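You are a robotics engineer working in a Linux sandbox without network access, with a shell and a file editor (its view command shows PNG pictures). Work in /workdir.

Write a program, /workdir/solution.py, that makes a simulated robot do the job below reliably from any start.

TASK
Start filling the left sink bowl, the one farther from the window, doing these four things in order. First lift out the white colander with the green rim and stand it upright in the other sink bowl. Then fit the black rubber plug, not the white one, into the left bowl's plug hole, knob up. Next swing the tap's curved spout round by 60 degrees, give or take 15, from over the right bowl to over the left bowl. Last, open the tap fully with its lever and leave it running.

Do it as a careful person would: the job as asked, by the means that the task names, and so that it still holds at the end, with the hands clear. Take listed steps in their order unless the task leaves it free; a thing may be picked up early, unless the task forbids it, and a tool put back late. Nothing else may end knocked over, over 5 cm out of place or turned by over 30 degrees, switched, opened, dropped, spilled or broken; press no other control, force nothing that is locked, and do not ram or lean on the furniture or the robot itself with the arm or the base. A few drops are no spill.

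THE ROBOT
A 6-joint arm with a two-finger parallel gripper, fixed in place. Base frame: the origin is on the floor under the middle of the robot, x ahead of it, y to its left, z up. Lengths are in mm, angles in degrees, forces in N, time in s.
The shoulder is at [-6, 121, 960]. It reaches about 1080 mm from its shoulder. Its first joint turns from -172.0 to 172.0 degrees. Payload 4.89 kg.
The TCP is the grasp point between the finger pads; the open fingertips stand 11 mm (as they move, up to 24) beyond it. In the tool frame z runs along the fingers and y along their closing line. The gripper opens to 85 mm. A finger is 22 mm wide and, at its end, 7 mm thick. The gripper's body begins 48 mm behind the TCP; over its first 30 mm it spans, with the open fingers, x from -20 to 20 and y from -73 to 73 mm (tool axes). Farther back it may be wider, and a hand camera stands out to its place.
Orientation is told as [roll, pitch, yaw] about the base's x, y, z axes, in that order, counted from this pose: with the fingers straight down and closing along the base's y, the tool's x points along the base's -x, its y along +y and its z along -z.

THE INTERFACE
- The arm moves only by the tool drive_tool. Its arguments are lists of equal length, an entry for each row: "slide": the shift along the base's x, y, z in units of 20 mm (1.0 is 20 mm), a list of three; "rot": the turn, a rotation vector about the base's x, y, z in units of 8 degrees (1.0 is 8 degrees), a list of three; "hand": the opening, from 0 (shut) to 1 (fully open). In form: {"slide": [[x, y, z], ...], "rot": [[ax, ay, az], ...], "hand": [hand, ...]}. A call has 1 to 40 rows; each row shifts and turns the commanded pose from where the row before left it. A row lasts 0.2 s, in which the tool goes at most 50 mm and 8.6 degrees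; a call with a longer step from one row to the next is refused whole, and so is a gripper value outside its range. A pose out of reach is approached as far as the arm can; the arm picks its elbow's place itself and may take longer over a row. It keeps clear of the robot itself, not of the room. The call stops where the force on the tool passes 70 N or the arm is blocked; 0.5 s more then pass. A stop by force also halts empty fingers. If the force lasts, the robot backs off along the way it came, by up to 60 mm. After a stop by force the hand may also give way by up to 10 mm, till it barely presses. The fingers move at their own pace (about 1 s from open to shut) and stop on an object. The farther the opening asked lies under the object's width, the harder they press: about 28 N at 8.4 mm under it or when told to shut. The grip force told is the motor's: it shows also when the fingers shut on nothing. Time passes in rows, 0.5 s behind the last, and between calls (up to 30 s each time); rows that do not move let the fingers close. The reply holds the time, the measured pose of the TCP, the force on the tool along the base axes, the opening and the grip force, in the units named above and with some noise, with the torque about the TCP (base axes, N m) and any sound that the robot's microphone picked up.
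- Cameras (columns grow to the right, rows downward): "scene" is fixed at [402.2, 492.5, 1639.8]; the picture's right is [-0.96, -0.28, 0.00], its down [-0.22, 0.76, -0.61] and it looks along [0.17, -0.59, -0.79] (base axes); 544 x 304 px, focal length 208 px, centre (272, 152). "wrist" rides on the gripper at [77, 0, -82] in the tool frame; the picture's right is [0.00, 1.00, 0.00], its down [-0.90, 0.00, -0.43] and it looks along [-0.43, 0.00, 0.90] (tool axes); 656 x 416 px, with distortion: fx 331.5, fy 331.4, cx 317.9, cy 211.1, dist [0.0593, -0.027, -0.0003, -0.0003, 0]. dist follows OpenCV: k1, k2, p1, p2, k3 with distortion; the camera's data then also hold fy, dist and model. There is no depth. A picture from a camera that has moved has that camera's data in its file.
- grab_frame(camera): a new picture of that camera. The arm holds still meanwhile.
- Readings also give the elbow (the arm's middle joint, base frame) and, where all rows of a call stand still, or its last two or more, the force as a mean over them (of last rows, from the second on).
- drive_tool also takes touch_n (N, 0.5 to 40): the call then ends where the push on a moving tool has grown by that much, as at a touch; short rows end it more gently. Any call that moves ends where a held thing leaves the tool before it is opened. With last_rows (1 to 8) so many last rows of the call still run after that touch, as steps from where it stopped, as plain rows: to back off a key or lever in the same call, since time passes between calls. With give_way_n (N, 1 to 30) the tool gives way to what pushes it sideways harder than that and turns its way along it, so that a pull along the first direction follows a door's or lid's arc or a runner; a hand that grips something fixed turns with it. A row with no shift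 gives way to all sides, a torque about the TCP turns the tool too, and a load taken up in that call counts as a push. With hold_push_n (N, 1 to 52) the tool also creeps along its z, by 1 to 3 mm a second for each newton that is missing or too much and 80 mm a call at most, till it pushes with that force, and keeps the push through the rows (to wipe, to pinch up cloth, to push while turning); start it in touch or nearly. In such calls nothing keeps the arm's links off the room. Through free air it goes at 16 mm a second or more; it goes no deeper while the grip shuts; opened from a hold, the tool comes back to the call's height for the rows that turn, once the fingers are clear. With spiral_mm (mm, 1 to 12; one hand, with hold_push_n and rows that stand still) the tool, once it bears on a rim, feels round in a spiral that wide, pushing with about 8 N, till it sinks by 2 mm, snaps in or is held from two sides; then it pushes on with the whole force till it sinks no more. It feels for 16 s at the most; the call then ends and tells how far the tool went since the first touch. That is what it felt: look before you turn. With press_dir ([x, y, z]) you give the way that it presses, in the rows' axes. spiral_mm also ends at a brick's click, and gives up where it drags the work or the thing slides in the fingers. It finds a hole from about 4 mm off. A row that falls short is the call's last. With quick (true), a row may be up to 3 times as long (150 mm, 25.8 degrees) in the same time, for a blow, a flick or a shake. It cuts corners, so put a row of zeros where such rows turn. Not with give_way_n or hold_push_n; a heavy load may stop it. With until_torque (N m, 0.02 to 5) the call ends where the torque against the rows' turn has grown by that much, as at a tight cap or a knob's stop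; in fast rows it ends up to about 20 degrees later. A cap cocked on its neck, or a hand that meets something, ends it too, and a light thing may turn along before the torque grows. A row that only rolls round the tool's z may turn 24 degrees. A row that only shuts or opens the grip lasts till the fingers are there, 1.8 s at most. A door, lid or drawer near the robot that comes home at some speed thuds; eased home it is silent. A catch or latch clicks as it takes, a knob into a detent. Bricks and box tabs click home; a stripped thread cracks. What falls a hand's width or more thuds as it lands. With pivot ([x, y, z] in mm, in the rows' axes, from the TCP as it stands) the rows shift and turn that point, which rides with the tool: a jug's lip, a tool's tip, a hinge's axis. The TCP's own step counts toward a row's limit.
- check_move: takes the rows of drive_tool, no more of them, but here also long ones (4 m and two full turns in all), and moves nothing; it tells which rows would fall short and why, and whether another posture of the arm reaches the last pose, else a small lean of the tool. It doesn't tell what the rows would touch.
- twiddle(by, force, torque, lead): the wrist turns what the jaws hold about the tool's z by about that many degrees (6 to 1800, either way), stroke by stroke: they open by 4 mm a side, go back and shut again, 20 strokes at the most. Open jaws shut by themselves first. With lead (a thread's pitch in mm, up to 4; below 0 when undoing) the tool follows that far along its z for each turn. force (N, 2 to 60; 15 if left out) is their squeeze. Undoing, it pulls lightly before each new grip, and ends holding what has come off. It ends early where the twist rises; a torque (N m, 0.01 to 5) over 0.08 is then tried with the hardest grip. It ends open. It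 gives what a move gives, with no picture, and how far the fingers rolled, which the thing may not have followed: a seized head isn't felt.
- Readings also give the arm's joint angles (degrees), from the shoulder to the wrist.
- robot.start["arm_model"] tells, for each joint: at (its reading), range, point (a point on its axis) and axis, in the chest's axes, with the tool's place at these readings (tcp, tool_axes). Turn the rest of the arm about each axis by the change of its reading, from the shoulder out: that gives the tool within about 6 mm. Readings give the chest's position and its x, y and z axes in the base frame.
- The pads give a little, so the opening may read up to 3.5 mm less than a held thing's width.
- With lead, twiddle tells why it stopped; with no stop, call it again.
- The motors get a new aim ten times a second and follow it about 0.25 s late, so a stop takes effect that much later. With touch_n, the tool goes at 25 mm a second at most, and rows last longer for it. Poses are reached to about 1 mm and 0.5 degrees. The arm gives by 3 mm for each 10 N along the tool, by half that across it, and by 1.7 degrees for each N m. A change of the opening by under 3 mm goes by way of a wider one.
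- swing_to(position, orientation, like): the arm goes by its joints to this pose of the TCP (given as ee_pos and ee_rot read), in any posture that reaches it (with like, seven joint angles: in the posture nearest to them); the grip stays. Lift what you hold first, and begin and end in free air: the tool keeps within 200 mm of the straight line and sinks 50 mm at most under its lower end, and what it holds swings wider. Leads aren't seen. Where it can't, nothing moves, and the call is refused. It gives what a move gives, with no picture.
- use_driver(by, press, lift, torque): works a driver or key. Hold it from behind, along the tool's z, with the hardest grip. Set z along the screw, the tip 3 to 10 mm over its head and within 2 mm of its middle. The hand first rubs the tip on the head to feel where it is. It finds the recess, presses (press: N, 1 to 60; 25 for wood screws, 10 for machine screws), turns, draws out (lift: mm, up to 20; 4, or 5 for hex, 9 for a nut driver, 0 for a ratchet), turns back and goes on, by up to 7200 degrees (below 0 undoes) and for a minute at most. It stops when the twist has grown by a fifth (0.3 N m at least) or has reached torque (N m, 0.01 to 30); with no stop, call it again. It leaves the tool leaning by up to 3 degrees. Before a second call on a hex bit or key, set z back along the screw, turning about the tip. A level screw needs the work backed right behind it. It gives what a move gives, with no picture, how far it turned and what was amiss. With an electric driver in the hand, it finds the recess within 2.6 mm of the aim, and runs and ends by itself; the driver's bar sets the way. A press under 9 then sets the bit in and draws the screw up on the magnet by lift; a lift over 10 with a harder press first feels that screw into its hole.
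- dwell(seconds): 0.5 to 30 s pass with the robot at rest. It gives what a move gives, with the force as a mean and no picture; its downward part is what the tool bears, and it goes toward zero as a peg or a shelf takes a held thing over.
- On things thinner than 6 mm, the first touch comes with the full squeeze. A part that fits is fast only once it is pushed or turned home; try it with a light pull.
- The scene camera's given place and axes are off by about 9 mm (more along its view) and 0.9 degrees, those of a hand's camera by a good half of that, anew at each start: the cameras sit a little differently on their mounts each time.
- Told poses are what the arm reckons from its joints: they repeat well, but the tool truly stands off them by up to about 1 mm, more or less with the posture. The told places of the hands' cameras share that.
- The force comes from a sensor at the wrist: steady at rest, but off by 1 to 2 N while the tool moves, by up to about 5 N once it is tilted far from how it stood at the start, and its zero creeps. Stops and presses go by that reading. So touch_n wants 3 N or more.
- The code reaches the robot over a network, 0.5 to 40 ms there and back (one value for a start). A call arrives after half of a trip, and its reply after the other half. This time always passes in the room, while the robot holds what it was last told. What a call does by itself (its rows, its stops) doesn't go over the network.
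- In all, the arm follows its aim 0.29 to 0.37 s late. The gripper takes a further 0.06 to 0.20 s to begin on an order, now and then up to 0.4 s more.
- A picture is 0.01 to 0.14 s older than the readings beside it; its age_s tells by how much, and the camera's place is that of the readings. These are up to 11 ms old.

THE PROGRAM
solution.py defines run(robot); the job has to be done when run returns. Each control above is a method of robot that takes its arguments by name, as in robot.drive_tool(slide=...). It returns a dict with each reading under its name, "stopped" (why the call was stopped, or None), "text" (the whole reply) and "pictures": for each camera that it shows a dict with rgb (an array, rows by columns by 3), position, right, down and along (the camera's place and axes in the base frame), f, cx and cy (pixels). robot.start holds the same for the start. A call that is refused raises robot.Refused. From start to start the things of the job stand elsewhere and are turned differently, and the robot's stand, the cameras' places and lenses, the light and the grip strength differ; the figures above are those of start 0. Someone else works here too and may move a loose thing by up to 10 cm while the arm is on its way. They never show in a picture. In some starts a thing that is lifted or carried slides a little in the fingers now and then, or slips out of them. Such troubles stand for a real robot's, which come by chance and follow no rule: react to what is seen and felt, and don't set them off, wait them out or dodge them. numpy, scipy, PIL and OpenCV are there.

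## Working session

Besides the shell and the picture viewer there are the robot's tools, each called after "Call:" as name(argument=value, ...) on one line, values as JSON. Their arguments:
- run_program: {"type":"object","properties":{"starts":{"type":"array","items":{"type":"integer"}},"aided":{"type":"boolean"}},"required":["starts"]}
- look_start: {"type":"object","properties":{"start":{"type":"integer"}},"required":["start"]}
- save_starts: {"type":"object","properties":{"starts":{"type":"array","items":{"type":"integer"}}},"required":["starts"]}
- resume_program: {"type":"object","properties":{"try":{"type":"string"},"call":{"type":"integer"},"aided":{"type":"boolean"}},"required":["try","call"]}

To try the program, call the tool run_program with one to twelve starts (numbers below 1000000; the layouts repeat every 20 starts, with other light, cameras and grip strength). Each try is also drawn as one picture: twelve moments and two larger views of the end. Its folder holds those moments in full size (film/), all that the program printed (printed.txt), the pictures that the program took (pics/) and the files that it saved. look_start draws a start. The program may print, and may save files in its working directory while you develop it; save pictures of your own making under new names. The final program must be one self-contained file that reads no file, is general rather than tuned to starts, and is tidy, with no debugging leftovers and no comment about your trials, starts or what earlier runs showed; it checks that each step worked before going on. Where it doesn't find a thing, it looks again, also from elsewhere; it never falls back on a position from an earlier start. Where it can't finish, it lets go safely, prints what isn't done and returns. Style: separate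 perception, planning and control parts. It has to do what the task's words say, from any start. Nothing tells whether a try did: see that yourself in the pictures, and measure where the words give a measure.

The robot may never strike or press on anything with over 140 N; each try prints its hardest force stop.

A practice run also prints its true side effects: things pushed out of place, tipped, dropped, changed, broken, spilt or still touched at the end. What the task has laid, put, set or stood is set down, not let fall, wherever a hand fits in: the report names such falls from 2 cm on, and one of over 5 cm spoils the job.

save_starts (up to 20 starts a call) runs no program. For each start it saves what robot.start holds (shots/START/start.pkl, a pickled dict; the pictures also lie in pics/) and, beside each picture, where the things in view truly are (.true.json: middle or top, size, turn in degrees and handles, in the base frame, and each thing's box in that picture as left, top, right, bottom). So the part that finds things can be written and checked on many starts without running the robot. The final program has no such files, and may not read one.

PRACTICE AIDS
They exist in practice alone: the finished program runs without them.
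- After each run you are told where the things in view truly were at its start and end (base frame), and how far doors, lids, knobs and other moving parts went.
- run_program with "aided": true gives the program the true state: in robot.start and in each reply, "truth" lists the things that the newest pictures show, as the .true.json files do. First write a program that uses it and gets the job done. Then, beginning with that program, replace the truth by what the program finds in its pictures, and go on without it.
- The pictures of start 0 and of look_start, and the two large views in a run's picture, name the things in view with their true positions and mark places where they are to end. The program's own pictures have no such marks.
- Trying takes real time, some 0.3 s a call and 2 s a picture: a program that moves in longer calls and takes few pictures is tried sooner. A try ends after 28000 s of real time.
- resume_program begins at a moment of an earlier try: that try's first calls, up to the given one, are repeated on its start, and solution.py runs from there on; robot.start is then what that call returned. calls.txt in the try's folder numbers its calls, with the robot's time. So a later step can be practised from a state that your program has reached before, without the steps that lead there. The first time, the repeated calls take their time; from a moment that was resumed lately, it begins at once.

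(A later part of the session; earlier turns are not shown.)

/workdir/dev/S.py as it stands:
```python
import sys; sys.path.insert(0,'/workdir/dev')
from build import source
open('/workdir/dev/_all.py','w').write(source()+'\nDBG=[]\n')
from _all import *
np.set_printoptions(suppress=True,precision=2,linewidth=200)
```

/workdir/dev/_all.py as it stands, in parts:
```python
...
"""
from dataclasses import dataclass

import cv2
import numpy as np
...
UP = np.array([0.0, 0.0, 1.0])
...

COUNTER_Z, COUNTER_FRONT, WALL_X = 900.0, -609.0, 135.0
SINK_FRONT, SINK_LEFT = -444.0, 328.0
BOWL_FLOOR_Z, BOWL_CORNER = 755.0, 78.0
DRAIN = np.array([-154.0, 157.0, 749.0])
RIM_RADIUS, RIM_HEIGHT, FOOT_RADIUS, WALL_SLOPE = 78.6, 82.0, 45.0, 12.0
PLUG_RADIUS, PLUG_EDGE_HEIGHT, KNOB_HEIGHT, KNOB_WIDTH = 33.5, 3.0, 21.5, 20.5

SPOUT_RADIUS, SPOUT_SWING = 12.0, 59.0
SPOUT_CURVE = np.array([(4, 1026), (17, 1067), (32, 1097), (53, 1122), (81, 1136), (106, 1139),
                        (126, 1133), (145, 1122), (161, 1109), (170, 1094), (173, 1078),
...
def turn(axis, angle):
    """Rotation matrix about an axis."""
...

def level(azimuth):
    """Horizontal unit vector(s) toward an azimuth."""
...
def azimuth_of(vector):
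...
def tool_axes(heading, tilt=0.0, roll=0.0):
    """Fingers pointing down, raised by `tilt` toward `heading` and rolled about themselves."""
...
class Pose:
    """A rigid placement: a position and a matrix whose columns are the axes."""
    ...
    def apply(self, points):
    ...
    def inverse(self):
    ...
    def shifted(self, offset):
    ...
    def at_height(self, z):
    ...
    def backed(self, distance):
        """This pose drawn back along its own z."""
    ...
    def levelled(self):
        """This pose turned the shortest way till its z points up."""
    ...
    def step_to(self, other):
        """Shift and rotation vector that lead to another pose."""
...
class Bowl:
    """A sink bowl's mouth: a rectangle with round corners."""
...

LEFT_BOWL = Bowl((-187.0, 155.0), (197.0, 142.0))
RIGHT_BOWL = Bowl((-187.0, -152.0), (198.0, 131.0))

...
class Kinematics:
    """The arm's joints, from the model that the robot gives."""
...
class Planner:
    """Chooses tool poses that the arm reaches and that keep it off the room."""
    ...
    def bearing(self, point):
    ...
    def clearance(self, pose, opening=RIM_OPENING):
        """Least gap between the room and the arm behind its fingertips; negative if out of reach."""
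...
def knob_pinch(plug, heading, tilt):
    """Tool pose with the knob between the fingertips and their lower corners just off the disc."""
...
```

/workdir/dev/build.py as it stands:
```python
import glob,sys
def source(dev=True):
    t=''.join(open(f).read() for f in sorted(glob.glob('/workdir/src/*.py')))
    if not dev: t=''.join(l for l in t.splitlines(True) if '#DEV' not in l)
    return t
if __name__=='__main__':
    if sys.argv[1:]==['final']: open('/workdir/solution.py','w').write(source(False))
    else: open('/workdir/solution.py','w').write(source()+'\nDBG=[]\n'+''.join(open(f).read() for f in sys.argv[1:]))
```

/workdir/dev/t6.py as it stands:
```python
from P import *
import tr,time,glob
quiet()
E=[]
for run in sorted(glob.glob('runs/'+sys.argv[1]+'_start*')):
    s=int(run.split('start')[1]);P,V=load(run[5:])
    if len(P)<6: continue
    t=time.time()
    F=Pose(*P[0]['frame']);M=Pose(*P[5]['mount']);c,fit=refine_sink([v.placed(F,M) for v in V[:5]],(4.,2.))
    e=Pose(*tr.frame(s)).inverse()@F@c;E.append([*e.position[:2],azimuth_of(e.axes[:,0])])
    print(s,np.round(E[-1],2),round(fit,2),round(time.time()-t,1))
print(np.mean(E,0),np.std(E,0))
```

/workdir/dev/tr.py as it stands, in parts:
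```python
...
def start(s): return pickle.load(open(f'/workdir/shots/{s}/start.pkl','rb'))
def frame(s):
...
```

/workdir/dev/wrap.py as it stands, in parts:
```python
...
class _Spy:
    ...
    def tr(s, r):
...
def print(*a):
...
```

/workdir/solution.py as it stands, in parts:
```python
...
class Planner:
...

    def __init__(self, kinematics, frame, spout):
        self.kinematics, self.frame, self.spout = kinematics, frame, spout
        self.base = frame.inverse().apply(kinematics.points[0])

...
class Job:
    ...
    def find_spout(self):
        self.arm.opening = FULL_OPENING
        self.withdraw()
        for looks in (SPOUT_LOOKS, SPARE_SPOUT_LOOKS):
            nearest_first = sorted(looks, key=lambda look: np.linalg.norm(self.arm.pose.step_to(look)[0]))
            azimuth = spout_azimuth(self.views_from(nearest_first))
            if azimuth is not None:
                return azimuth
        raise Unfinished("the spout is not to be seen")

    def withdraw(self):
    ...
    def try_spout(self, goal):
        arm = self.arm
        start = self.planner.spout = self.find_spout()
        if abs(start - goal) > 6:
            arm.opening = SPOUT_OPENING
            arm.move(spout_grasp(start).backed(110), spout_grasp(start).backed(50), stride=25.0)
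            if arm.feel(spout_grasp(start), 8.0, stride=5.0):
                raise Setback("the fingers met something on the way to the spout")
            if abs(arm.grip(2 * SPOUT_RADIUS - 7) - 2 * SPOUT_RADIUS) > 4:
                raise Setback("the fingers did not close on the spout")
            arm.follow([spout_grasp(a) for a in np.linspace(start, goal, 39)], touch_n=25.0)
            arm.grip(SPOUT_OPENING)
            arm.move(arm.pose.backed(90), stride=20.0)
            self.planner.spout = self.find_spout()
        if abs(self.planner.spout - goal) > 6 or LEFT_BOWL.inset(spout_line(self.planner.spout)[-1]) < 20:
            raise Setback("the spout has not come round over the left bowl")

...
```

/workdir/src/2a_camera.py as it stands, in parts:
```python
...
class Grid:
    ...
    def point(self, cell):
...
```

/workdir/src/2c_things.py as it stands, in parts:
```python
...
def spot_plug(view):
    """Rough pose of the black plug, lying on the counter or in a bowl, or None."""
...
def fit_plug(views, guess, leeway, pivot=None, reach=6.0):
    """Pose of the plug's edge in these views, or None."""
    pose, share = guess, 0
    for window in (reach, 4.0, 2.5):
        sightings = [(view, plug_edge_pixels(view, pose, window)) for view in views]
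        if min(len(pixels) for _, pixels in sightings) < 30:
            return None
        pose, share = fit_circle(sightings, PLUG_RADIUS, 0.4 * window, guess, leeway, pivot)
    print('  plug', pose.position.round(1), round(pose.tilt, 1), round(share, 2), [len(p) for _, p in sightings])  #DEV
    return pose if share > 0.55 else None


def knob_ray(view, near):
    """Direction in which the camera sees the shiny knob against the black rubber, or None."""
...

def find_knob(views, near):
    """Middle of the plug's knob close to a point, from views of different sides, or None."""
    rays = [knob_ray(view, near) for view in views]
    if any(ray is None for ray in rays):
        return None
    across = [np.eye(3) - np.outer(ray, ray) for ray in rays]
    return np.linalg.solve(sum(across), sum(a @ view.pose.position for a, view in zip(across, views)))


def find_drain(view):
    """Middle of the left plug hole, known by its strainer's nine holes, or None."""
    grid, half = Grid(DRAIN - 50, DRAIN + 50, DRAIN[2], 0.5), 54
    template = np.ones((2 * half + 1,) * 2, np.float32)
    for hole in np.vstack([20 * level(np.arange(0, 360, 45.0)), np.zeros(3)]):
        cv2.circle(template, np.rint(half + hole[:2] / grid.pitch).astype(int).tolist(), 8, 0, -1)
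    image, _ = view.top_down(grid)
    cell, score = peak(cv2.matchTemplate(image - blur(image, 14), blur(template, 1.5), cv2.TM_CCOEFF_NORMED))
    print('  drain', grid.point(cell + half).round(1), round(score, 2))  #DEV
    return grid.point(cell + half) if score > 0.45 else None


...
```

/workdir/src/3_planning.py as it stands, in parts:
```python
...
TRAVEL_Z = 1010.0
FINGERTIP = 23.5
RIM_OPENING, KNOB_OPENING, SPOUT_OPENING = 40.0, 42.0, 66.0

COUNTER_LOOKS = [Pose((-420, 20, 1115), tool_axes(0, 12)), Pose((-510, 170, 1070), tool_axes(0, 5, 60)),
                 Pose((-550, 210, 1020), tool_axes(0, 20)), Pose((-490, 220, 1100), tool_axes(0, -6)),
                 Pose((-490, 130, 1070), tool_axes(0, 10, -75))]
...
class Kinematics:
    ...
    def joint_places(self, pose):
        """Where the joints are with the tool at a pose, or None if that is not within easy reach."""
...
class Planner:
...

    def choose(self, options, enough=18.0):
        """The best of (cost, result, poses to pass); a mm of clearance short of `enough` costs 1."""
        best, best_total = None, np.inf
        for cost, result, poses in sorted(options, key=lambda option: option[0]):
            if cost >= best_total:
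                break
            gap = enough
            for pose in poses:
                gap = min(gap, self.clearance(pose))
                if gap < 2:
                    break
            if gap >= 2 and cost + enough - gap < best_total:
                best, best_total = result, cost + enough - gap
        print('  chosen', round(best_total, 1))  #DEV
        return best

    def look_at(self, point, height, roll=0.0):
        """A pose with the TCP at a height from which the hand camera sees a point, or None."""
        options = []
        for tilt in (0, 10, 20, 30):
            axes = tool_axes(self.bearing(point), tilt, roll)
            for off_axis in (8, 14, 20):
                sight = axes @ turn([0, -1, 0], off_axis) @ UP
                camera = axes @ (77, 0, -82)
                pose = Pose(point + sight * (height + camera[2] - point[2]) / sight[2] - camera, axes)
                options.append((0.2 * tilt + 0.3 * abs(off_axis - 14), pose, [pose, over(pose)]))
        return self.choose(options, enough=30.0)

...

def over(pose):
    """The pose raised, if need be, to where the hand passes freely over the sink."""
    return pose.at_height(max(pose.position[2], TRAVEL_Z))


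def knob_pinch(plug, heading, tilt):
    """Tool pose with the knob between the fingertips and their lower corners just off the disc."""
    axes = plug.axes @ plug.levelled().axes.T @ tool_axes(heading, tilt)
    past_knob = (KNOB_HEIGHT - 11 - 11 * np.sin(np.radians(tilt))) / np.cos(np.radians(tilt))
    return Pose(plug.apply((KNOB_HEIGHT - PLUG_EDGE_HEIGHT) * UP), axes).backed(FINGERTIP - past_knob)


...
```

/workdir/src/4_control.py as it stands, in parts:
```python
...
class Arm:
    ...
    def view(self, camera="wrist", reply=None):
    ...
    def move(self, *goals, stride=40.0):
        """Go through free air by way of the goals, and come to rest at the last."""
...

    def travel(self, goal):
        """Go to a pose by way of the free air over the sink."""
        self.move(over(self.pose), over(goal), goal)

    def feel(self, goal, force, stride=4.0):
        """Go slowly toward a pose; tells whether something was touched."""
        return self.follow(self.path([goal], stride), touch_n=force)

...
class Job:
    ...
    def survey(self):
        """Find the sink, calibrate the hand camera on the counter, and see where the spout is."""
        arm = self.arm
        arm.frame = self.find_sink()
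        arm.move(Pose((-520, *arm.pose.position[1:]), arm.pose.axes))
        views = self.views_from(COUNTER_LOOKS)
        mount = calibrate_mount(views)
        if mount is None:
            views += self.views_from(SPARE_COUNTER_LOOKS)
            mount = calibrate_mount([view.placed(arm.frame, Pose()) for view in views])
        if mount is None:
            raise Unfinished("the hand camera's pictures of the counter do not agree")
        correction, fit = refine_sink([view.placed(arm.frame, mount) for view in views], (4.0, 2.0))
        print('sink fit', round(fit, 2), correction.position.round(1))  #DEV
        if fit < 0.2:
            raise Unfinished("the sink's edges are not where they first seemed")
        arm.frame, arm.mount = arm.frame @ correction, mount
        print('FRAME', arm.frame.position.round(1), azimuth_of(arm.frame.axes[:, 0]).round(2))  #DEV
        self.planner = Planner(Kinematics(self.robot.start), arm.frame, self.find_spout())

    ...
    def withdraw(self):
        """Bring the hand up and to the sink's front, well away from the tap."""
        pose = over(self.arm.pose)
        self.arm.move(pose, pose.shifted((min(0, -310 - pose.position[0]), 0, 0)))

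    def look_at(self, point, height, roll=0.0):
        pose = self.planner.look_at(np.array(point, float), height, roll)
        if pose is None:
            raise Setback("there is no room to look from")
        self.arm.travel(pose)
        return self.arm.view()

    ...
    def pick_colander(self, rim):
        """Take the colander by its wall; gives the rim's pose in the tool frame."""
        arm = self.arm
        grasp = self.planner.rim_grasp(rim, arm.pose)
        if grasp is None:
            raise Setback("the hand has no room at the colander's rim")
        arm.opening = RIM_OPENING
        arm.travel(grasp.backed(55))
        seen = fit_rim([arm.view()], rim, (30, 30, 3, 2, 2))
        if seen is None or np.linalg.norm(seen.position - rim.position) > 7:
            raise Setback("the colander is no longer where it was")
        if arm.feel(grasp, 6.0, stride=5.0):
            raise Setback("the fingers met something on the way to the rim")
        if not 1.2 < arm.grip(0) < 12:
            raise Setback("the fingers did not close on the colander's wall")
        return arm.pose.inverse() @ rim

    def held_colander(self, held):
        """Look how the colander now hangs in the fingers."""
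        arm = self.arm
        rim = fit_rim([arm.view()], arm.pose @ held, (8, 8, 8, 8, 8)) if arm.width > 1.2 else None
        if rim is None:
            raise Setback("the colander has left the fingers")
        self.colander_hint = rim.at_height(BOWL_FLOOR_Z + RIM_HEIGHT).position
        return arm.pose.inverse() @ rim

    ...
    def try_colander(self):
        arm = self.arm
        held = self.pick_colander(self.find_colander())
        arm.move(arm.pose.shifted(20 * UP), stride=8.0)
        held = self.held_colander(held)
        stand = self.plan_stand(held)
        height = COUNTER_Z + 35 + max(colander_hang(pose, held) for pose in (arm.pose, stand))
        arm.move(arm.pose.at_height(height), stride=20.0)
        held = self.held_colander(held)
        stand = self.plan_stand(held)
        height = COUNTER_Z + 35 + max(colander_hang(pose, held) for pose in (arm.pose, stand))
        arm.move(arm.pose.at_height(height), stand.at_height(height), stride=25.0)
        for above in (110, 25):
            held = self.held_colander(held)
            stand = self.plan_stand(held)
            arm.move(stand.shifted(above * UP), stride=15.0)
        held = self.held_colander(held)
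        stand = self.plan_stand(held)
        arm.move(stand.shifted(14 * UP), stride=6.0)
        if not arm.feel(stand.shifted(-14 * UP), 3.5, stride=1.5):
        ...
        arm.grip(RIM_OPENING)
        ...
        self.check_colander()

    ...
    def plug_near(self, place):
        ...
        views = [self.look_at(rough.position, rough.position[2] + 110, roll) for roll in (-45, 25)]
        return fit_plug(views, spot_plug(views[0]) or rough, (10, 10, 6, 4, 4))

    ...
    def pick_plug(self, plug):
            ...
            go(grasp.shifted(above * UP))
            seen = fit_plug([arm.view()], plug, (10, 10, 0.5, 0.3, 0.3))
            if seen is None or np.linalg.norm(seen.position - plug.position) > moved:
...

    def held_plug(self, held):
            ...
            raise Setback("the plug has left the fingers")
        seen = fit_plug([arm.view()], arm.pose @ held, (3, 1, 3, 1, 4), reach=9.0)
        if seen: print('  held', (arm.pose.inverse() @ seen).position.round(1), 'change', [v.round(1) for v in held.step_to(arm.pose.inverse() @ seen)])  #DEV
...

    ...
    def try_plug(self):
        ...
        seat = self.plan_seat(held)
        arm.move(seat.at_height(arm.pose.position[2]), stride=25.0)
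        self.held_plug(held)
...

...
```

```bash
cd /workdir && python3 - <<'E'
p='src/1_model.py';t=open(p).read()
t=t.replace("900.0, -609.0, 135.0","900.0, -613.0, 135.0").replace("-444.0, 328.0","-448.0, 331.0").replace("Bowl((-187.0, 155.0)","Bowl((-190.5, 157.0)").replace("Bowl((-187.0, -152.0)","Bowl((-191.5, -150.0)")
open(p,'w').write(t)
E
cat > dev/t7.py <<'E'
from P import *
import tr
for s in (1,8,10):
    K=Kinematics(tr.start(s));F=Pose(*tr.frame(s));pl=Planner(K,F,217.4)
    if s==1: print(K.limits.tolist(),K.angles)
    for tilt in (10,15,20,25,30,35,40):
        th=knob_pinch(Pose(DRAIN+3*UP),pl.bearing(DRAIN),tilt)
        print(s,tilt,[round(pl.clearance(th.at_height(z))) for z in (th.position[2],850,900,970,1010)])
E
python3 dev/t7.py; grep -A12 'drain \[' runs/009_start8/log.txt | cut -c1-120 | head -3; grep -B3 'seat at' runs/009_start{8,10}/log.txt | cut -c1-150
```

```text
[[-170.0, 170.0], [-95.0, 112.0], [2.0, 164.0], [-66.0, 273.0], [-170.0, 170.0], [-175.0, 175.0]] [93.43 -7.93 68.87 60.94 90.   93.46]
1 10 [-100, -100, -100, -100, -100]
1 15 [24, 54, -100, -100, -100]
1 20 [11, 49, 64, 79, -100]
1 25 [0, 45, 58, 85, 99]
1 30 [-19, 41, 51, 91, 104]
1 35 [-42, 22, 45, 89, 107]
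1 40 [-63, 2, 40, 79, 112]
8 10 [29, -100, -100, -100, -100]
8 15 [24, 58, 75, -100, -100]
8 20 [10, 55, 72, 104, 118]
8 25 [-5, 52, 68, 111, 120]
8 30 [-20, 42, 63, 106, 123]
8 35 [-41, 22, 57, 97, 125]
8 40 [-63, 2, 52, 88, 120]
10 10 [29, 60, 76, 96, 113]
10 15 [24, 58, 75, 102, 116]
10 20 [10, 55, 72, 108, 118]
10 25 [-6, 52, 68, 111, 121]
10 30 [-22, 41, 64, 107, 123]
10 35 [-41, 22, 59, 98, 126]
10 40 [-63, 2, 52, 89, 121]
  drain [-150.7  153.5  749. ] 0.89
    > t95 n14  [-500.5, 200.0, 1109.3] F [-1.1, -0.2, -0.2] w 40.0 el 61.1 nder [-192, -149, 797] t0 plug [-440, 390, 91
    # pic 22 ['try_plug', 'find_plug'] nder [-192, -149, 797] t0 plug [-440, 390, 913] t0
runs/009_start8/log.txt-    > t124 n2  [-155.6, 149.1, 800.0] F [-0.5, -0.9, -0.2] w 20.5 el 41.3 nder [-192, -149, 797] t0 plug [-149, 155, 776] t0 H
runs/009_start8/log.txt-    > t125 n2  [-155.7, 149.2, 799.8] F [-0.2, -1.1, 0.0] w 20.5 el 41.3 nder [-192, -149, 797] t0 plug [-149, 155, 776] t0 HE
runs/009_start8/log.txt-    > t128 n16 {'touch_n': 10.0} [-155.8, 149.7, 786.3] F [-0.4, -0.2, 1.0] w 20.5 el 41.8 nder [-192, -149, 797] t0 plug [-14
runs/009_start8/log.txt:seat at [-0.8  0.2  0.4]
--
runs/009_start10/log.txt-    > t100 n2  [-153.9, 138.5, 796.8] F [0.1, 0.1, -0.7] w 19.9 el 52.5 nder [-189, -150, 797] t0 plug [-151, 140, 774] t0 HE
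runs/009_start10/log.txt-    > t101 n2  [-153.9, 138.4, 798.4] F [-0.1, 0.6, -0.9] w 19.9 el 52.0 nder [-189, -150, 797] t0 plug [-151, 139, 776] t0 H
runs/009_start10/log.txt-    > t104 n16 {'touch_n': 10.0} [-154.1, 138.4, 785.1] F [-0.8, 0.5, 0.0] w 19.9 el 52.4 nder [-189, -150, 797] t0 plug [-15
runs/009_start10/log.txt:seat at [-0.1 -0.1  0.5]
```

```bash
cd /workdir && python3 - <<'E'
def sub(p,*pairs):
    t=open(p).read()
    for a,b in pairs:
        assert a in t,a
        t=t.replace(a,b)
    open(p,'w').write(t)
def between(p,a,b,new):
    t=open(p).read();i=t.index(a);j=t.index(b,i);open(p,'w').write(t[:i]+new+t[j:])
import inspect
open('dev/ed.py','w').write('''def sub(p,*pairs):
    t=open(p).read()
    for a,b in pairs:
        assert a in t,a
        t=t.replace(a,b)
    open(p,'w').write(t)
def between(p,a,b,new):
    t=open(p).read();i=t.index(a);j=t.index(b,i);open(p,'w').write(t[:i]+new+t[j:])
M,CAM,SINK,TH,PL,CO=['/workdir/src/'+n for n in ('1_model.py','2a_camera.py','2b_sink.py','2c_things.py','3_planning.py','4_control.py')]
''')
PL='src/3_planning.py';CO='src/4_control.py';TH='src/2c_things.py'
between(PL,'def over(pose):','def knob_pinch','')
between(PL,'    def choose(self','def knob_pinch','''    def over(self, pose, height=TRAVEL_Z):
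        """The pose raised to a height at least, and drawn toward the robot if its reach asks for that."""
        raised = pose.at_height(max(pose.position[2], height))
        for _ in range(5):
            if self.kinematics.joint_places(self.frame @ raised) is not None:
                break
            raised = raised.shifted(-12 * level(self.bearing(raised.position)))
        return raised

    def choose(self, options, enough=18.0):
        """The pose of the best (cost, pose) option; a mm of clearance short of `enough` costs 1."""
        def way_in(pose):
            yield pose
            yield pose.backed(55)
            yield self.over(pose)

        best, best_total = None, np.inf
        for cost, pose in sorted(options, key=lambda option: option[0]):
            if cost >= best_total:
                break
            gap = enough
            for passed in way_in(pose):
                gap = min(gap, self.clearance(passed))
                if gap < 2:
                    break
            if gap >= 2 and cost + enough - gap < best_total:
                best, best_total = pose, cost + enough - gap
        print('  chosen', round(best_total, 1))  #DEV
        return best

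    def look_at(self, point, height, roll=0.0):
        """A pose with the TCP at a height from which the hand camera sees a point, or None."""
        options = []
        for tilt, off_axis, more in product((0, 10, 20, 30), (8, 14, 20), (0, -25, 25)):
            axes = tool_axes(self.bearing(point), tilt, roll + more)
            sight = axes @ turn([0, -1, 0], off_axis) @ UP
            camera = axes @ CAMERA_PLACE
            pose = Pose(point + sight * (height + camera[2] - point[2]) / sight[2] - camera, axes)
            options.append((0.2 * tilt + 0.3 * abs(off_axis - 14) + 0.8 * abs(more), pose))
        return self.choose(options, enough=30.0)

    def rim_grasp(self, rim, now):
        """A pinch on the colander's wall, one finger inside and one outside, or None."""
        options = []
        for spoke, roll, pitch in product(np.arange(0, 360, 10.0), (-90, 90), (0, -15, 15, -30, 30)):
            axes = tool_axes(spoke + 180, WALL_SLOPE, roll) @ turn([0, 1, 0], pitch)
            grasp = rim @ Pose((RIM_RADIUS - 3) * level(spoke) - 3 * UP, axes)
            off_front = abs(azimuth_of(-rim.axes @ level(spoke)))
            options.append((0.05 * off_front + 0.2 * abs(pitch) + 0.02 * np.linalg.norm(now.step_to(grasp)[1]), grasp))
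        return self.choose(options)

    def colander_stand(self, held, now):
        """The tool pose that stands the held colander upright in the right bowl, or None."""
        upright = (now @ held).levelled().axes
        options = []
        for forward, spin in product((0, -20, -40, 20), range(-180, 180, 10)):
            centre = np.array([*RIGHT_BOWL.centre, BOWL_FLOOR_Z + RIM_HEIGHT]) + (forward - 6, 0, 0)
            options.append((0.03 * abs(spin) + 0.05 * abs(forward),
                            Pose(centre, turn(UP, spin) @ upright) @ held.inverse()))
        return self.choose(options)

    def knob_grasp(self, plug, drain):
        """A pinch on the plug's knob, leaning enough that the arm reaches the hole with it, or None."""
        options = []
        for tilt in range(10, 32, 3):
            there = knob_pinch(Pose(drain + PLUG_EDGE_HEIGHT * UP), self.bearing(drain), tilt)
            if min(self.clearance(there), self.clearance(there.shifted(50 * UP))) > 4:
                options += [(0.3 * tilt + 0.05 * abs(aside), knob_pinch(plug, self.bearing(plug.position) + aside, tilt))
                            for aside in range(-150, 151, 15)]
        return self.choose(options)

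    def plug_seat(self, held, now, drain):
        """The tool pose that lays the held plug level into the hole, or None."""
        flat = (now @ held).levelled().axes
        options = []
        for spin in range(-180, 180, 5):
            pose = Pose(drain + PLUG_EDGE_HEIGHT * UP, turn(UP, spin) @ flat) @ held.inverse()
            aside = (azimuth_of(-pose.axes[:, 0]) - self.bearing(drain) + 180) % 360 - 180
            options.append((0.05 * abs(aside) + 0.02 * abs(spin), pose))
        return self.choose(options)


''')
sub(PL,('FINGERTIP = 23.5\n','FINGERTIP, CAMERA_PLACE = 23.5, (77.0, 0.0, -82.0)\n'))
sub('src/1_model.py',('from dataclasses import dataclass\n','from dataclasses import dataclass\nfrom itertools import product\n'),
 ('\nSPOUT_RADIUS,','KNOB_GLINT = (KNOB_HEIGHT + 2.5 - PLUG_EDGE_HEIGHT) * UP\n\nSPOUT_RADIUS,'))
between(TH,'def find_knob','def find_drain','''def find_knob(views, near):
    """Middle of the plug's knob close to a point, or None; its height is told only by several views."""
    rays = [knob_ray(view, near) for view in views]
    if any(ray is None for ray in rays):
        return None
    weights = [np.eye(3) - np.outer(ray, ray) for ray in rays] + [1e-3 * np.outer(UP, UP)]
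    points = [view.pose.position for view in views] + [near]
    return np.linalg.solve(sum(weights), sum(weight @ point for weight, point in zip(weights, points)))


def locate_plug(views, guess, leeway):
    """Pose of a plug that lies near a guess, by its edge where that shows and else by its knob, or None."""
    plug = fit_plug(views, guess, leeway)
    if plug is None:
        knob = find_knob(views, guess.apply(KNOB_GLINT))
        plug = None if knob is None else guess.shifted(knob - guess.apply(KNOB_GLINT))
    return plug


''')
sub(TH,('return pose if share > 0.55 else None','return pose if share > 0.8 else None'))
between(CO,'    def travel(self, goal):','    def feel','')
sub(CO,('''        arm.move(Pose((-520, *arm.pose.position[1:]), arm.pose.axes))
''','''        arm.move(arm.pose.shifted(arm.pose.step_to(COUNTER_LOOKS[0])[0] * (0.6, 0.6, 0)))
'''),('pose = over(self.arm.pose)','pose = self.planner.over(self.arm.pose)'),
('    def look_at(self, point','''    def travel(self, goal):
        """Go to a pose by way of the free air over the sink."""
        self.arm.move(self.planner.over(self.arm.pose), self.planner.over(goal), goal)

    def look_at(self, point'''),('self.arm.travel(','self.travel('),('arm.travel','self.travel'),
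('(30, 30, 3, 2, 2))','(30, 30, 3, 2, 2, 1))'),('arm.pose @ held, (8, 8, 8, 8, 8))','arm.pose @ held, (3, 1.5, 6, 2, 12, 1), arm.pose)'),
('fit_plug(views, spot_plug(views[0]) or rough, (10, 10, 6, 4, 4))','locate_plug(views, spot_plug(views[0]) or rough, (10, 10, 6, 4, 4, 1))'),
('fit_plug([arm.view()], plug, (10, 10, 0.5, 0.3, 0.3))','locate_plug([arm.view()], plug, (10, 10, 0.5, 0.3, 0.3, 1))'),
('(3, 1, 3, 1, 4), reach=9.0)','(2, 0.3, 2, 0.5, 2, 0.1), arm.pose @ Pose(held.apply(KNOB_GLINT)), 9.0)'),
('arm.move(seat.at_height(arm.pose.position[2]), stride=25.0)','arm.move(self.planner.over(seat, arm.pose.position[2]), stride=25.0)'),
('arm.move(arm.pose.at_height(height), stride=20.0)','arm.move(self.planner.over(arm.pose, height), stride=20.0)'),
('stand.at_height(height), stride','self.planner.over(stand, height), stride'))
E
python3 dev/t6.py 009 | tail -1; python3 dev/build.py dev/wrap.py
```

```text
[-0.17 -0.87 -0.19] [0.85 1.47 0.2 ]
```

Call:
run_program(starts=[1,3,10,11,12,13,14,15,16,17,18,19], aided=true)

```text
start 1: the program crashed; ended at 15 s after 11 calls; force stops 0; side effects: none; picture: runs/010_start1/film.png
truly, at the start (base frame, mm): colander middle [264.0, 901.0, 797.0], turned -45.0 degrees; right sink bowl top [482.0, 701.0, 755.0], turned -45.0 degrees; sink plug middle [-17.0, 769.0, 913.0], turned -136.0 degrees; left plug hole top [285.0, 940.0, 749.0], turned -45.0 degrees; tap spout middle [495.0, 861.0, 1091.0], turned to 62.0 degrees (shut 0.0, open 62.0); tap lever middle [504.0, 907.0, 994.0], turned to -0.0 degrees (shut 0.0, open 28.0)
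truly, at the end (base frame, mm): colander middle [264.0, 901.0, 797.0], turned -45.0 degrees; right sink bowl top [482.0, 701.0, 755.0], turned -45.0 degrees; sink plug middle [-17.0, 769.0, 913.0], turned -136.0 degrees; left plug hole top [285.0, 940.0, 749.0], turned -45.0 degrees; tap spout middle [495.0, 861.0, 1091.0], turned to 62.0 degrees (shut 0.0, open 62.0); tap lever middle [504.0, 907.0, 994.0], turned to -0.0 degrees (shut 0.0, open 28.0); sink plug middle [223.0, 435.0, 913.0], turned -45.0 degrees; rubber glove middle [86.0, 1055.0, 924.0]
truly, parts that move: tap spout turns from 0 (shut) to 62 (open) degrees: 62 at the start, 62 to 62 on the way, 62 at the end; tap lever turns from 0 (shut) to 28 (open) degrees: -0 at the start, -0 to -0 on the way, -0 at the end
Traceback (most recent call last):
  File "solution.py", line 1356, in run
    try: _run(spy)
         ~~~~^^^^^
  File "solution.py", line 1315, in run
    step()
    ~~~~^^
  File "solution.py", line 1046, in survey
    self.planner = Planner(Kinematics(self.robot.start), arm.frame, self.find_spout())
                                                                    ~~~~~~~~~~~~~~~^^
  File "solution.py", line 1050, in find_spout
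    self.withdraw()
    ~~~~~~~~~~~~~^^
  File "solution.py", line 1060, in withdraw
    pose = self.planner.over(self.arm.pose)
           ^^^^^^^^^^^^^^^^^
AttributeError: 'NoneType' object has no attribute 'over'

start 3: the program crashed; ended at 15 s after 11 calls; force stops 0; side effects: none; picture: runs/010_start3/film.png
truly, at the start (base frame, mm): colander middle [769.0, -197.0, 797.0], turned 127.0 degrees; right sink bowl top [524.0, -447.0, 755.0], turned -135.0 degrees; sink plug middle [515.0, -20.0, 913.0], turned 94.0 degrees; left plug hole top [763.0, -250.0, 749.0], turned -135.0 degrees; tap spout middle [684.0, -459.0, 1091.0], turned to 62.0 degrees (shut 0.0, open 62.0); tap lever middle [730.0, -469.0, 994.0], turned to -0.0 degrees (shut 0.0, open 28.0); sink plug middle [264.0, -245.0, 913.0], turned -135.0 degrees; white plate middle [460.0, -654.0, 999.0], turned -128.0 degrees; white plate middle [381.0, -733.0, 999.0], turned -130.0 degrees; dish rack middle [343.0, -685.0, 936.0], turned -135.0 degrees
truly, at the end (base frame, mm): colander middle [769.0, -197.0, 797.0], turned 127.0 degrees; right sink bowl top [524.0, -447.0, 755.0], turned -135.0 degrees; sink plug middle [515.0, -20.0, 913.0], turned 94.0 degrees; left plug hole top [763.0, -250.0, 749.0], turned -135.0 degrees; tap spout middle [684.0, -459.0, 1091.0], turned to 62.0 degrees (shut 0.0, open 62.0); tap lever middle [730.0, -469.0, 994.0], turned to -0.0 degrees (shut 0.0, open 28.0); sink plug middle [264.0, -245.0, 913.0], turned -135.0 degrees; rubber glove middle [879.0, -51.0, 924.0]
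truly, parts that move: tap spout turns from 0 (shut) to 62 (open) degrees: 62 at the start, 62 to 62 on the way, 62 at the end; tap lever turns from 0 (shut) to 28 (open) degrees: -0 at the start, -0 to -0 on the way, -0 at the end
Traceback (most recent call last):
  File "solution.py", line 1356, in run
    try: _run(spy)
         ~~~~^^^^^
  File "solution.py", line 1315, in run
    step()
    ~~~~^^
  File "solution.py", line 1046, in survey
    self.planner = Planner(Kinematics(self.robot.start), arm.frame, self.find_spout())
                                                                    ~~~~~~~~~~~~~~~^^
  File "solution.py", line 1050, in find_spout
    self.withdraw()
    ~~~~~~~~~~~~~^^
  File "solution.py", line 1060, in withdraw
    pose = self.planner.over(self.arm.pose)
           ^^^^^^^^^^^^^^^^^
AttributeError: 'NoneType' object has no attribute 'over'

start 10: the program crashed; ended at 16 s after 11 calls; force stops 0; side effects: none; picture: runs/010_start10/film.png
truly, at the start (base frame, mm): colander middle [833.0, 391.0, 797.0], turned -17.0 degrees; right sink bowl top [837.0, 54.0, 755.0], turned -90.0 degrees; sink plug middle [438.0, 317.0, 913.0], turned -179.0 degrees; left plug hole top [867.0, 363.0, 749.0], turned -90.0 degrees; tap spout middle [959.0, 158.0, 1091.0], turned to 62.0 degrees (shut 0.0, open 62.0); tap lever middle [998.0, 185.0, 994.0], turned to -0.0 degrees (shut 0.0, open 28.0)
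truly, at the end (base frame, mm): colander middle [833.0, 391.0, 797.0], turned -17.0 degrees; right sink bowl top [837.0, 54.0, 755.0], turned -90.0 degrees; sink plug middle [438.0, 317.0, 913.0], turned -179.0 degrees; left plug hole top [867.0, 363.0, 749.0], turned -90.0 degrees; tap spout middle [959.0, 158.0, 1091.0], turned to 62.0 degrees (shut 0.0, open 62.0); tap lever middle [998.0, 185.0, 994.0], turned to -0.0 degrees (shut 0.0, open 28.0); rubber glove middle [807.0, 585.0, 924.0]; sink plug middle [510.0, 2.0, 913.0], turned -90.0 degrees; rubber glove middle [823.0, 661.0, 914.0]
truly, parts that move: tap spout turns from 0 (shut) to 62 (open) degrees: 62 at the start, 62 to 62 on the way, 62 at the end; tap lever turns from 0 (shut) to 28 (open) degrees: -0 at the start, -0 to -0 on the way, -0 at the end
Traceback (most recent call last):
  File "solution.py", line 1356, in run
    try: _run(spy)
         ~~~~^^^^^
  File "solution.py", line 1315, in run
    step()
    ~~~~^^
  File "solution.py", line 1046, in survey
    self.planner = Planner(Kinematics(self.robot.start), arm.frame, self.find_spout())
                                                                    ~~~~~~~~~~~~~~~^^
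  File "solution.py", line 1050, in find_spout
    self.withdraw()
    ~~~~~~~~~~~~~^^
  File "solution.py", line 1060, in withdraw
    pose = self.planner.over(self.arm.pose)
           ^^^^^^^^^^^^^^^^^
AttributeError: 'NoneType' object has no attribute 'over'

start 11: the program crashed; ended at 15 s after 11 calls; force stops 0; side effects: none; picture: runs/010_start11/film.png
truly, at the start (base frame, mm): colander middle [724.0, -300.0, 797.0], turned -135.0 degrees; right sink bowl top [524.0, -518.0, 755.0], turned -135.0 degrees; sink plug middle [426.0, -75.0, 913.0], turned -133.0 degrees; left plug hole top [763.0, -321.0, 749.0], turned -135.0 degrees; tap spout middle [684.0, -530.0, 1091.0], turned to 62.0 degrees (shut 0.0, open 62.0); tap lever middle [730.0, -539.0, 994.0], turned to -0.0 degrees (shut 0.0, open 28.0)
truly, at the end (base frame, mm): colander middle [724.0, -300.0, 797.0], turned -135.0 degrees; right sink bowl top [524.0, -518.0, 755.0], turned -135.0 degrees; sink plug middle [426.0, -75.0, 913.0], turned -133.0 degrees; left plug hole top [763.0, -321.0, 749.0], turned -135.0 degrees; tap spout middle [684.0, -530.0, 1091.0], turned to 62.0 degrees (shut 0.0, open 62.0); tap lever middle [730.0, -539.0, 994.0], turned to -0.0 degrees (shut 0.0, open 28.0); sink plug middle [316.0, -264.0, 913.0], turned -135.0 degrees; rubber glove middle [879.0, -121.0, 924.0]
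truly, parts that move: tap spout turns from 0 (shut) to 62 (open) degrees: 62 at the start, 62 to 62 on the way, 62 at the end; tap lever turns from 0 (shut) to 28 (open) degrees: -0 at the start, -0 to -0 on the way, -0 at the end
Traceback (most recent call last):
  File "solution.py", line 1356, in run
    try: _run(spy)
         ~~~~^^^^^
  File "solution.py", line 1315, in run
    step()
    ~~~~^^
  File "solution.py", line 1046, in survey
    self.planner = Planner(Kinematics(self.robot.start), arm.frame, self.find_spout())
                                                                    ~~~~~~~~~~~~~~~^^
  File "solution.py", line 1050, in find_spout
    self.withdraw()
    ~~~~~~~~~~~~~^^
  File "solution.py", line 1060, in withdraw
    pose = self.planner.over(self.arm.pose)
           ^^^^^^^^^^^^^^^^^
AttributeError: 'NoneType' object has no attribute 'over'

start 12: the program crashed; ended at 15 s after 11 calls; force stops 0; side effects: none; picture: runs/010_start12/film.png
truly, at the start (base frame, mm): colander middle [761.0, 522.0, 797.0], turned -108.0 degrees; right sink bowl top [737.0, 254.0, 755.0], turned -90.0 degrees; sink plug middle [353.0, 687.0, 913.0], turned -29.0 degrees; left plug hole top [767.0, 563.0, 749.0], turned -90.0 degrees; tap spout middle [859.0, 359.0, 1091.0], turned to 62.0 degrees (shut 0.0, open 62.0); tap lever middle [898.0, 385.0, 994.0], turned to -0.0 degrees (shut 0.0, open 28.0)
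truly, at the end (base frame, mm): colander middle [761.0, 522.0, 797.0], turned -108.0 degrees; right sink bowl top [737.0, 254.0, 755.0], turned -90.0 degrees; sink plug middle [353.0, 687.0, 913.0], turned -29.0 degrees; left plug hole top [767.0, 563.0, 749.0], turned -90.0 degrees; tap spout middle [859.0, 359.0, 1091.0], turned to 62.0 degrees (shut 0.0, open 62.0); tap lever middle [898.0, 385.0, 994.0], turned to -0.0 degrees (shut 0.0, open 28.0); sink plug middle [410.0, 350.0, 913.0], turned -90.0 degrees; rubber glove middle [707.0, 785.0, 924.0]
truly, parts that move: tap spout turns from 0 (shut) to 62 (open) degrees: 62 at the start, 62 to 62 on the way, 62 at the end; tap lever turns from 0 (shut) to 28 (open) degrees: -0 at the start, -0 to -0 on the way, -0 at the end
Traceback (most recent call last):
  File "solution.py", line 1356, in run
    try: _run(spy)
         ~~~~^^^^^
  File "solution.py", line 1315, in run
    step()
    ~~~~^^
  File "solution.py", line 1046, in survey
    self.planner = Planner(Kinematics(self.robot.start), arm.frame, self.find_spout())
                                                                    ~~~~~~~~~~~~~~~^^
  File "solution.py", line 1050, in find_spout
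    self.withdraw()
    ~~~~~~~~~~~~~^^
  File "solution.py", line 1060, in withdraw
    pose = self.planner.over(self.arm.pose)
           ^^^^^^^^^^^^^^^^^
AttributeError: 'NoneType' object has no attribute 'over'

start 13: the program crashed; ended at 15 s after 11 calls; force stops 0; side effects: none; picture: runs/010_start13/film.png
truly, at the start (base frame, mm): colander middle [827.0, -203.0, 797.0], turned -85.0 degrees; right sink bowl top [630.0, -412.0, 755.0], turned -135.0 degrees; sink plug middle [606.0, 12.0, 913.0], turned 97.0 degrees; left plug hole top [869.0, -214.0, 749.0], turned -135.0 degrees; tap spout middle [790.0, -424.0, 1091.0], turned to 62.0 degrees (shut 0.0, open 62.0); tap lever middle [836.0, -433.0, 994.0], turned to -0.0 degrees (shut 0.0, open 28.0)
truly, at the end (base frame, mm): colander middle [827.0, -203.0, 797.0], turned -85.0 degrees; right sink bowl top [630.0, -412.0, 755.0], turned -135.0 degrees; sink plug middle [606.0, 12.0, 913.0], turned 97.0 degrees; left plug hole top [869.0, -214.0, 749.0], turned -135.0 degrees; tap spout middle [790.0, -424.0, 1091.0], turned to 62.0 degrees (shut 0.0, open 62.0); tap lever middle [836.0, -433.0, 994.0], turned to -0.0 degrees (shut 0.0, open 28.0); sink plug middle [329.0, -251.0, 913.0], turned -135.0 degrees; rubber glove middle [985.0, -15.0, 924.0]
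truly, parts that move: tap spout turns from 0 (shut) to 62 (open) degrees: 62 at the start, 62 to 62 on the way, 62 at the end; tap lever turns from 0 (shut) to 28 (open) degrees: -0 at the start, -0 to -0 on the way, -0 at the end
Traceback (most recent call last):
  File "solution.py", line 1356, in run
    try: _run(spy)
         ~~~~^^^^^
  File "solution.py", line 1315, in run
    step()
    ~~~~^^
  File "solution.py", line 1046, in survey
    self.planner = Planner(Kinematics(self.robot.start), arm.frame, self.find_spout())
                                                                    ~~~~~~~~~~~~~~~^^
  File "solution.py", line 1050, in find_spout
    self.withdraw()
    ~~~~~~~~~~~~~^^
  File "solution.py", line 1060, in withdraw
    pose = self.planner.over(self.arm.pose)
           ^^^^^^^^^^^^^^^^^
AttributeError: 'NoneType' object has no attribute 'over'

start 14: the program crashed; ended at 16 s after 11 calls; force stops 0; side effects: none; picture: runs/010_start14/film.png
truly, at the start (base frame, mm): colander middle [795.0, -239.0, 797.0], turned -123.0 degrees; right sink bowl top [559.0, -482.0, 755.0], turned -135.0 degrees; sink plug middle [566.0, 54.0, 913.0], turned -39.0 degrees; tap spout middle [719.0, -495.0, 1091.0], turned to 62.0 degrees (shut 0.0, open 62.0); tap lever middle [765.0, -504.0, 994.0], turned to -0.0 degrees (shut 0.0, open 28.0)
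truly, at the end (base frame, mm): colander middle [795.0, -239.0, 797.0], turned -123.0 degrees; right sink bowl top [559.0, -482.0, 755.0], turned -135.0 degrees; sink plug middle [566.0, 54.0, 913.0], turned -39.0 degrees; left plug hole top [799.0, -285.0, 749.0], turned -135.0 degrees; tap spout middle [719.0, -495.0, 1091.0], turned to 62.0 degrees (shut 0.0, open 62.0); tap lever middle [765.0, -504.0, 994.0], turned to -0.0 degrees (shut 0.0, open 28.0); sink plug middle [378.0, -202.0, 913.0], turned -135.0 degrees; rubber glove middle [914.0, -86.0, 924.0]
truly, parts that move: tap spout turns from 0 (shut) to 62 (open) degrees: 62 at the start, 62 to 62 on the way, 62 at the end; tap lever turns from 0 (shut) to 28 (open) degrees: -0 at the start, -0 to -0 on the way, -0 at the end
Traceback (most recent call last):
  File "solution.py", line 1356, in run
    try: _run(spy)
         ~~~~^^^^^
  File "solution.py", line 1315, in run
    step()
    ~~~~^^
  File "solution.py", line 1046, in survey
    self.planner = Planner(Kinematics(self.robot.start), arm.frame, self.find_spout())
                                                                    ~~~~~~~~~~~~~~~^^
  File "solution.py", line 1050, in find_spout
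    self.withdraw()
    ~~~~~~~~~~~~~^^
  File "solution.py", line 1060, in withdraw
    pose = self.planner.over(self.arm.pose)
           ^^^^^^^^^^^^^^^^^
AttributeError: 'NoneType' object has no attribute 'over'

start 15: the program crashed; ended at 16 s after 11 calls; force stops 0; side effects: none; picture: runs/010_start15/film.png
truly, at the start (base frame, mm): colander middle [385.0, -731.0, 797.0], turned 39.0 degrees; right sink bowl top [54.0, -737.0, 755.0], turned 180.0 degrees; sink plug middle [344.0, -383.0, 913.0], turned -116.0 degrees; left plug hole top [363.0, -767.0, 749.0], turned 180.0 degrees; tap spout middle [158.0, -859.0, 1091.0], turned to 62.0 degrees (shut 0.0, open 62.0); tap lever middle [184.0, -898.0, 994.0], turned to -0.0 degrees (shut 0.0, open 28.0)
truly, at the end (base frame, mm): colander middle [385.0, -731.0, 797.0], turned 39.0 degrees; right sink bowl top [54.0, -737.0, 755.0], turned 180.0 degrees; sink plug middle [344.0, -383.0, 913.0], turned -116.0 degrees; left plug hole top [363.0, -767.0, 749.0], turned 180.0 degrees; tap spout middle [158.0, -859.0, 1091.0], turned to 62.0 degrees (shut 0.0, open 62.0); tap lever middle [184.0, -898.0, 994.0], turned to -0.0 degrees (shut 0.0, open 28.0); rubber glove middle [585.0, -707.0, 924.0]; sink plug middle [-70.0, -410.0, 913.0], turned 180.0 degrees
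truly, parts that move: tap spout turns from 0 (shut) to 62 (open) degrees: 62 at the start, 62 to 62 on the way, 62 at the end; tap lever turns from 0 (shut) to 28 (open) degrees: -0 at the start, -0 to -0 on the way, -0 at the end
Traceback (most recent call last):
  File "solution.py", line 1356, in run
    try: _run(spy)
         ~~~~^^^^^
  File "solution.py", line 1315, in run
    step()
    ~~~~^^
  File "solution.py", line 1046, in survey
    self.planner = Planner(Kinematics(self.robot.start), arm.frame, self.find_spout())
                                                                    ~~~~~~~~~~~~~~~^^
  File "solution.py", line 1050, in find_spout
    self.withdraw()
    ~~~~~~~~~~~~~^^
  File "solution.py", line 1060, in withdraw
    pose = self.planner.over(self.arm.pose)
           ^^^^^^^^^^^^^^^^^
AttributeError: 'NoneType' object has no attribute 'over'

start 16: the program crashed; ended at 15 s after 11 calls; force stops 0; side effects: none; picture: runs/010_start16/film.png
truly, at the start (base frame, mm): colander middle [844.0, -281.0, 797.0], turned 35.0 degrees; right sink bowl top [559.0, -483.0, 755.0], turned -135.0 degrees; sink plug middle [556.0, -25.0, 913.0], turned -87.0 degrees; left plug hole top [799.0, -285.0, 749.0], turned -135.0 degrees; tap spout middle [719.0, -495.0, 1091.0], turned to 62.0 degrees (shut 0.0, open 62.0); tap lever middle [765.0, -504.0, 994.0], turned to -0.0 degrees (shut 0.0, open 28.0); sink plug middle [262.0, -318.0, 913.0], turned -135.0 degrees
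truly, at the end (base frame, mm): colander middle [844.0, -281.0, 797.0], turned 35.0 degrees; right sink bowl top [559.0, -483.0, 755.0], turned -135.0 degrees; sink plug middle [556.0, -25.0, 913.0], turned -87.0 degrees; left plug hole top [799.0, -285.0, 749.0], turned -135.0 degrees; tap spout middle [719.0, -495.0, 1091.0], turned to 62.0 degrees (shut 0.0, open 62.0); tap lever middle [765.0, -504.0, 994.0], turned to -0.0 degrees (shut 0.0, open 28.0); rubber glove middle [914.0, -86.0, 924.0]; sink plug middle [262.0, -318.0, 913.0], turned -135.0 degrees
truly, parts that move: tap spout turns from 0 (shut) to 62 (open) degrees: 62 at the start, 62 to 62 on the way, 62 at the end; tap lever turns from 0 (shut) to 28 (open) degrees: -0 at the start, -0 to -0 on the way, -0 at the end
Traceback (most recent call last):
  File "solution.py", line 1356, in run
    try: _run(spy)
         ~~~~^^^^^
  File "solution.py", line 1315, in run
    step()
    ~~~~^^
  File "solution.py", line 1046, in survey
    self.planner = Planner(Kinematics(self.robot.start), arm.frame, self.find_spout())
                                                                    ~~~~~~~~~~~~~~~^^
  File "solution.py", line 1050, in find_spout
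    self.withdraw()
    ~~~~~~~~~~~~~^^
  File "solution.py", line 1060, in withdraw
    pose = self.planner.over(self.arm.pose)
           ^^^^^^^^^^^^^^^^^
AttributeError: 'NoneType' object has no attribute 'over'

start 17: the program crashed; ended at 15 s after 11 calls; force stops 0; side effects: none; picture: runs/010_start17/film.png
truly, at the start (base frame, mm): colander middle [800.0, 495.0, 797.0], turned -178.0 degrees; right sink bowl top [737.0, 154.0, 755.0], turned -90.0 degrees; sink plug middle [383.0, 565.0, 913.0], turned 74.0 degrees; left plug hole top [767.0, 463.0, 749.0], turned -90.0 degrees; tap spout middle [859.0, 259.0, 1091.0], turned to 62.0 degrees (shut 0.0, open 62.0); tap lever middle [898.0, 285.0, 994.0], turned to -0.0 degrees (shut 0.0, open 28.0)
truly, at the end (base frame, mm): colander middle [800.0, 495.0, 797.0], turned -178.0 degrees; right sink bowl top [737.0, 154.0, 755.0], turned -90.0 degrees; sink plug middle [383.0, 565.0, 913.0], turned 74.0 degrees; left plug hole top [767.0, 463.0, 749.0], turned -90.0 degrees; tap spout middle [859.0, 259.0, 1091.0], turned to 62.0 degrees (shut 0.0, open 62.0); tap lever middle [898.0, 285.0, 994.0], turned to -0.0 degrees (shut 0.0, open 28.0); sink plug middle [410.0, 267.0, 913.0], turned -90.0 degrees; rubber glove middle [707.0, 685.0, 924.0]
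truly, parts that move: tap spout turns from 0 (shut) to 62 (open) degrees: 62 at the start, 62 to 62 on the way, 62 at the end; tap lever turns from 0 (shut) to 28 (open) degrees: -0 at the start, -0 to -0 on the way, -0 at the end
Traceback (most recent call last):
  File "solution.py", line 1356, in run
    try: _run(spy)
         ~~~~^^^^^
  File "solution.py", line 1315, in run
    step()
    ~~~~^^
  File "solution.py", line 1046, in survey
    self.planner = Planner(Kinematics(self.robot.start), arm.frame, self.find_spout())
                                                                    ~~~~~~~~~~~~~~~^^
  File "solution.py", line 1050, in find_spout
    self.withdraw()
    ~~~~~~~~~~~~~^^
  File "solution.py", line 1060, in withdraw
    pose = self.planner.over(self.arm.pose)
           ^^^^^^^^^^^^^^^^^
AttributeError: 'NoneType' object has no attribute 'over'

start 18: the program crashed; ended at 15 s after 11 calls; force stops 0; side effects: none; picture: runs/010_start18/film.png
truly, at the start (base frame, mm): colander middle [350.0, -724.0, 797.0], turned -180.0 degrees; right sink bowl top [54.0, -737.0, 755.0], turned 180.0 degrees; sink plug middle [331.0, -382.0, 913.0], turned -121.0 degrees; left plug hole top [363.0, -767.0, 749.0], turned 180.0 degrees; tap spout middle [159.0, -859.0, 1091.0], turned to 62.0 degrees (shut 0.0, open 62.0); tap lever middle [185.0, -898.0, 994.0], turned to -0.0 degrees (shut 0.0, open 28.0); sink plug middle [-36.0, -410.0, 913.0], turned 180.0 degrees
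truly, at the end (base frame, mm): colander middle [350.0, -724.0, 797.0], turned -180.0 degrees; right sink bowl top [54.0, -737.0, 755.0], turned 180.0 degrees; sink plug middle [331.0, -382.0, 913.0], turned -121.0 degrees; left plug hole top [363.0, -767.0, 749.0], turned 180.0 degrees; tap spout middle [159.0, -859.0, 1091.0], turned to 62.0 degrees (shut 0.0, open 62.0); tap lever middle [185.0, -898.0, 994.0], turned to -0.0 degrees (shut 0.0, open 28.0); rubber glove middle [585.0, -707.0, 924.0]; sink plug middle [-36.0, -410.0, 913.0], turned 180.0 degrees
truly, parts that move: tap spout turns from 0 (shut) to 62 (open) degrees: 62 at the start, 62 to 62 on the way, 62 at the end; tap lever turns from 0 (shut) to 28 (open) degrees: -0 at the start, -0 to -0 on the way, -0 at the end
Traceback (most recent call last):
  File "solution.py", line 1356, in run
    try: _run(spy)
         ~~~~^^^^^
  File "solution.py", line 1315, in run
    step()
    ~~~~^^
  File "solution.py", line 1046, in survey
    self.planner = Planner(Kinematics(self.robot.start), arm.frame, self.find_spout())
                                                                    ~~~~~~~~~~~~~~~^^
  File "solution.py", line 1050, in find_spout
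    self.withdraw()
    ~~~~~~~~~~~~~^^
  File "solution.py", line 1060, in withdraw
    pose = self.planner.over(self.arm.pose)
           ^^^^^^^^^^^^^^^^^
AttributeError: 'NoneType' object has no attribute 'over'

start 19: the program crashed; ended at 14 s after 11 calls; force stops 0; side effects: none; picture: runs/010_start19/film.png
truly, at the start (base frame, mm): colander middle [675.0, 323.0, 797.0], turned -17.0 degrees; right sink bowl top [687.0, 54.0, 755.0], turned -90.0 degrees; sink plug middle [313.0, 602.0, 913.0], turned -60.0 degrees; left plug hole top [717.0, 363.0, 749.0], turned -90.0 degrees; tap spout middle [809.0, 158.0, 1091.0], turned to 62.0 degrees (shut 0.0, open 62.0); tap lever middle [848.0, 185.0, 994.0], turned to -0.0 degrees (shut 0.0, open 28.0); sink plug middle [360.0, 238.0, 913.0], turned -90.0 degrees
truly, at the end (base frame, mm): colander middle [675.0, 323.0, 797.0], turned -17.0 degrees; right sink bowl top [687.0, 54.0, 755.0], turned -90.0 degrees; sink plug middle [313.0, 602.0, 913.0], turned -60.0 degrees; left plug hole top [717.0, 363.0, 749.0], turned -90.0 degrees; tap spout middle [809.0, 158.0, 1091.0], turned to 62.0 degrees (shut 0.0, open 62.0); tap lever middle [848.0, 185.0, 994.0], turned to -0.0 degrees (shut 0.0, open 28.0); sink plug middle [360.0, 238.0, 913.0], turned -90.0 degrees; rubber glove middle [657.0, 585.0, 924.0]
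truly, parts that move: tap spout turns from 0 (shut) to 62 (open) degrees: 62 at the start, 62 to 62 on the way, 62 at the end; tap lever turns from 0 (shut) to 28 (open) degrees: -0 at the start, -0 to -0 on the way, -0 at the end
Traceback (most recent call last):
  File "solution.py", line 1356, in run
    try: _run(spy)
         ~~~~^^^^^
  File "solution.py", line 1315, in run
    step()
    ~~~~^^
  File "solution.py", line 1046, in survey
    self.planner = Planner(Kinematics(self.robot.start), arm.frame, self.find_spout())
                                                                    ~~~~~~~~~~~~~~~^^
  File "solution.py", line 1050, in find_spout
    self.withdraw()
    ~~~~~~~~~~~~~^^
  File "solution.py", line 1060, in withdraw
    pose = self.planner.over(self.arm.pose)
           ^^^^^^^^^^^^^^^^^
AttributeError: 'NoneType' object has no attribute 'over'
```

```bash
cd /workdir/dev && python3 - <<'E'
from ed import *
sub(CO,('''        self.planner = Planner(Kinematics(self.robot.start), arm.frame, self.find_spout())
''','''        self.planner = Planner(Kinematics(self.robot.start), arm.frame)
        self.find_spout()
'''),('''            if azimuth is not None:
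                return azimuth
''','''            if azimuth is not None:
                self.planner.spout = azimuth
                return azimuth
'''),('start = self.planner.spout = self.find_spout()','start = self.find_spout() - 1'),('            self.planner.spout = self.find_spout()\n','            self.find_spout()\n'))
sub(PL,('''frame, spout):
        self.kinematics, self.frame, self.spout = kinematics, frame, spout
''','''frame):
        self.kinematics, self.frame = kinematics, frame
        self.spout = None
'''))
E
cd ..; python3 dev/build.py dev/wrap.py; python3 dev/t6.py 010; python3 -m pyflakes solution.py
```

```text
nan nan
numpy/_core/fromnumeric.py:3860: RuntimeWarning: Mean of empty slice.
  return _methods._mean(a, axis=axis, dtype=dtype,
numpy/_core/_methods.py:144: RuntimeWarning: invalid value encountered in scalar divide
  ret = ret.dtype.type(ret / rcount)
numpy/_core/_methods.py:222: RuntimeWarning: Degrees of freedom <= 0 for slice
  ret = _var(a, axis=axis, dtype=dtype, out=out, ddof=ddof,
numpy/_core/_methods.py:180: RuntimeWarning: invalid value encountered in divide
  arrmean = um.true_divide(arrmean, div, out=arrmean,
numpy/_core/_methods.py:214: RuntimeWarning: invalid value encountered in scalar divide
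  ret = ret.dtype.type(ret / rcount)
python3.13: No module named pyflakes
```

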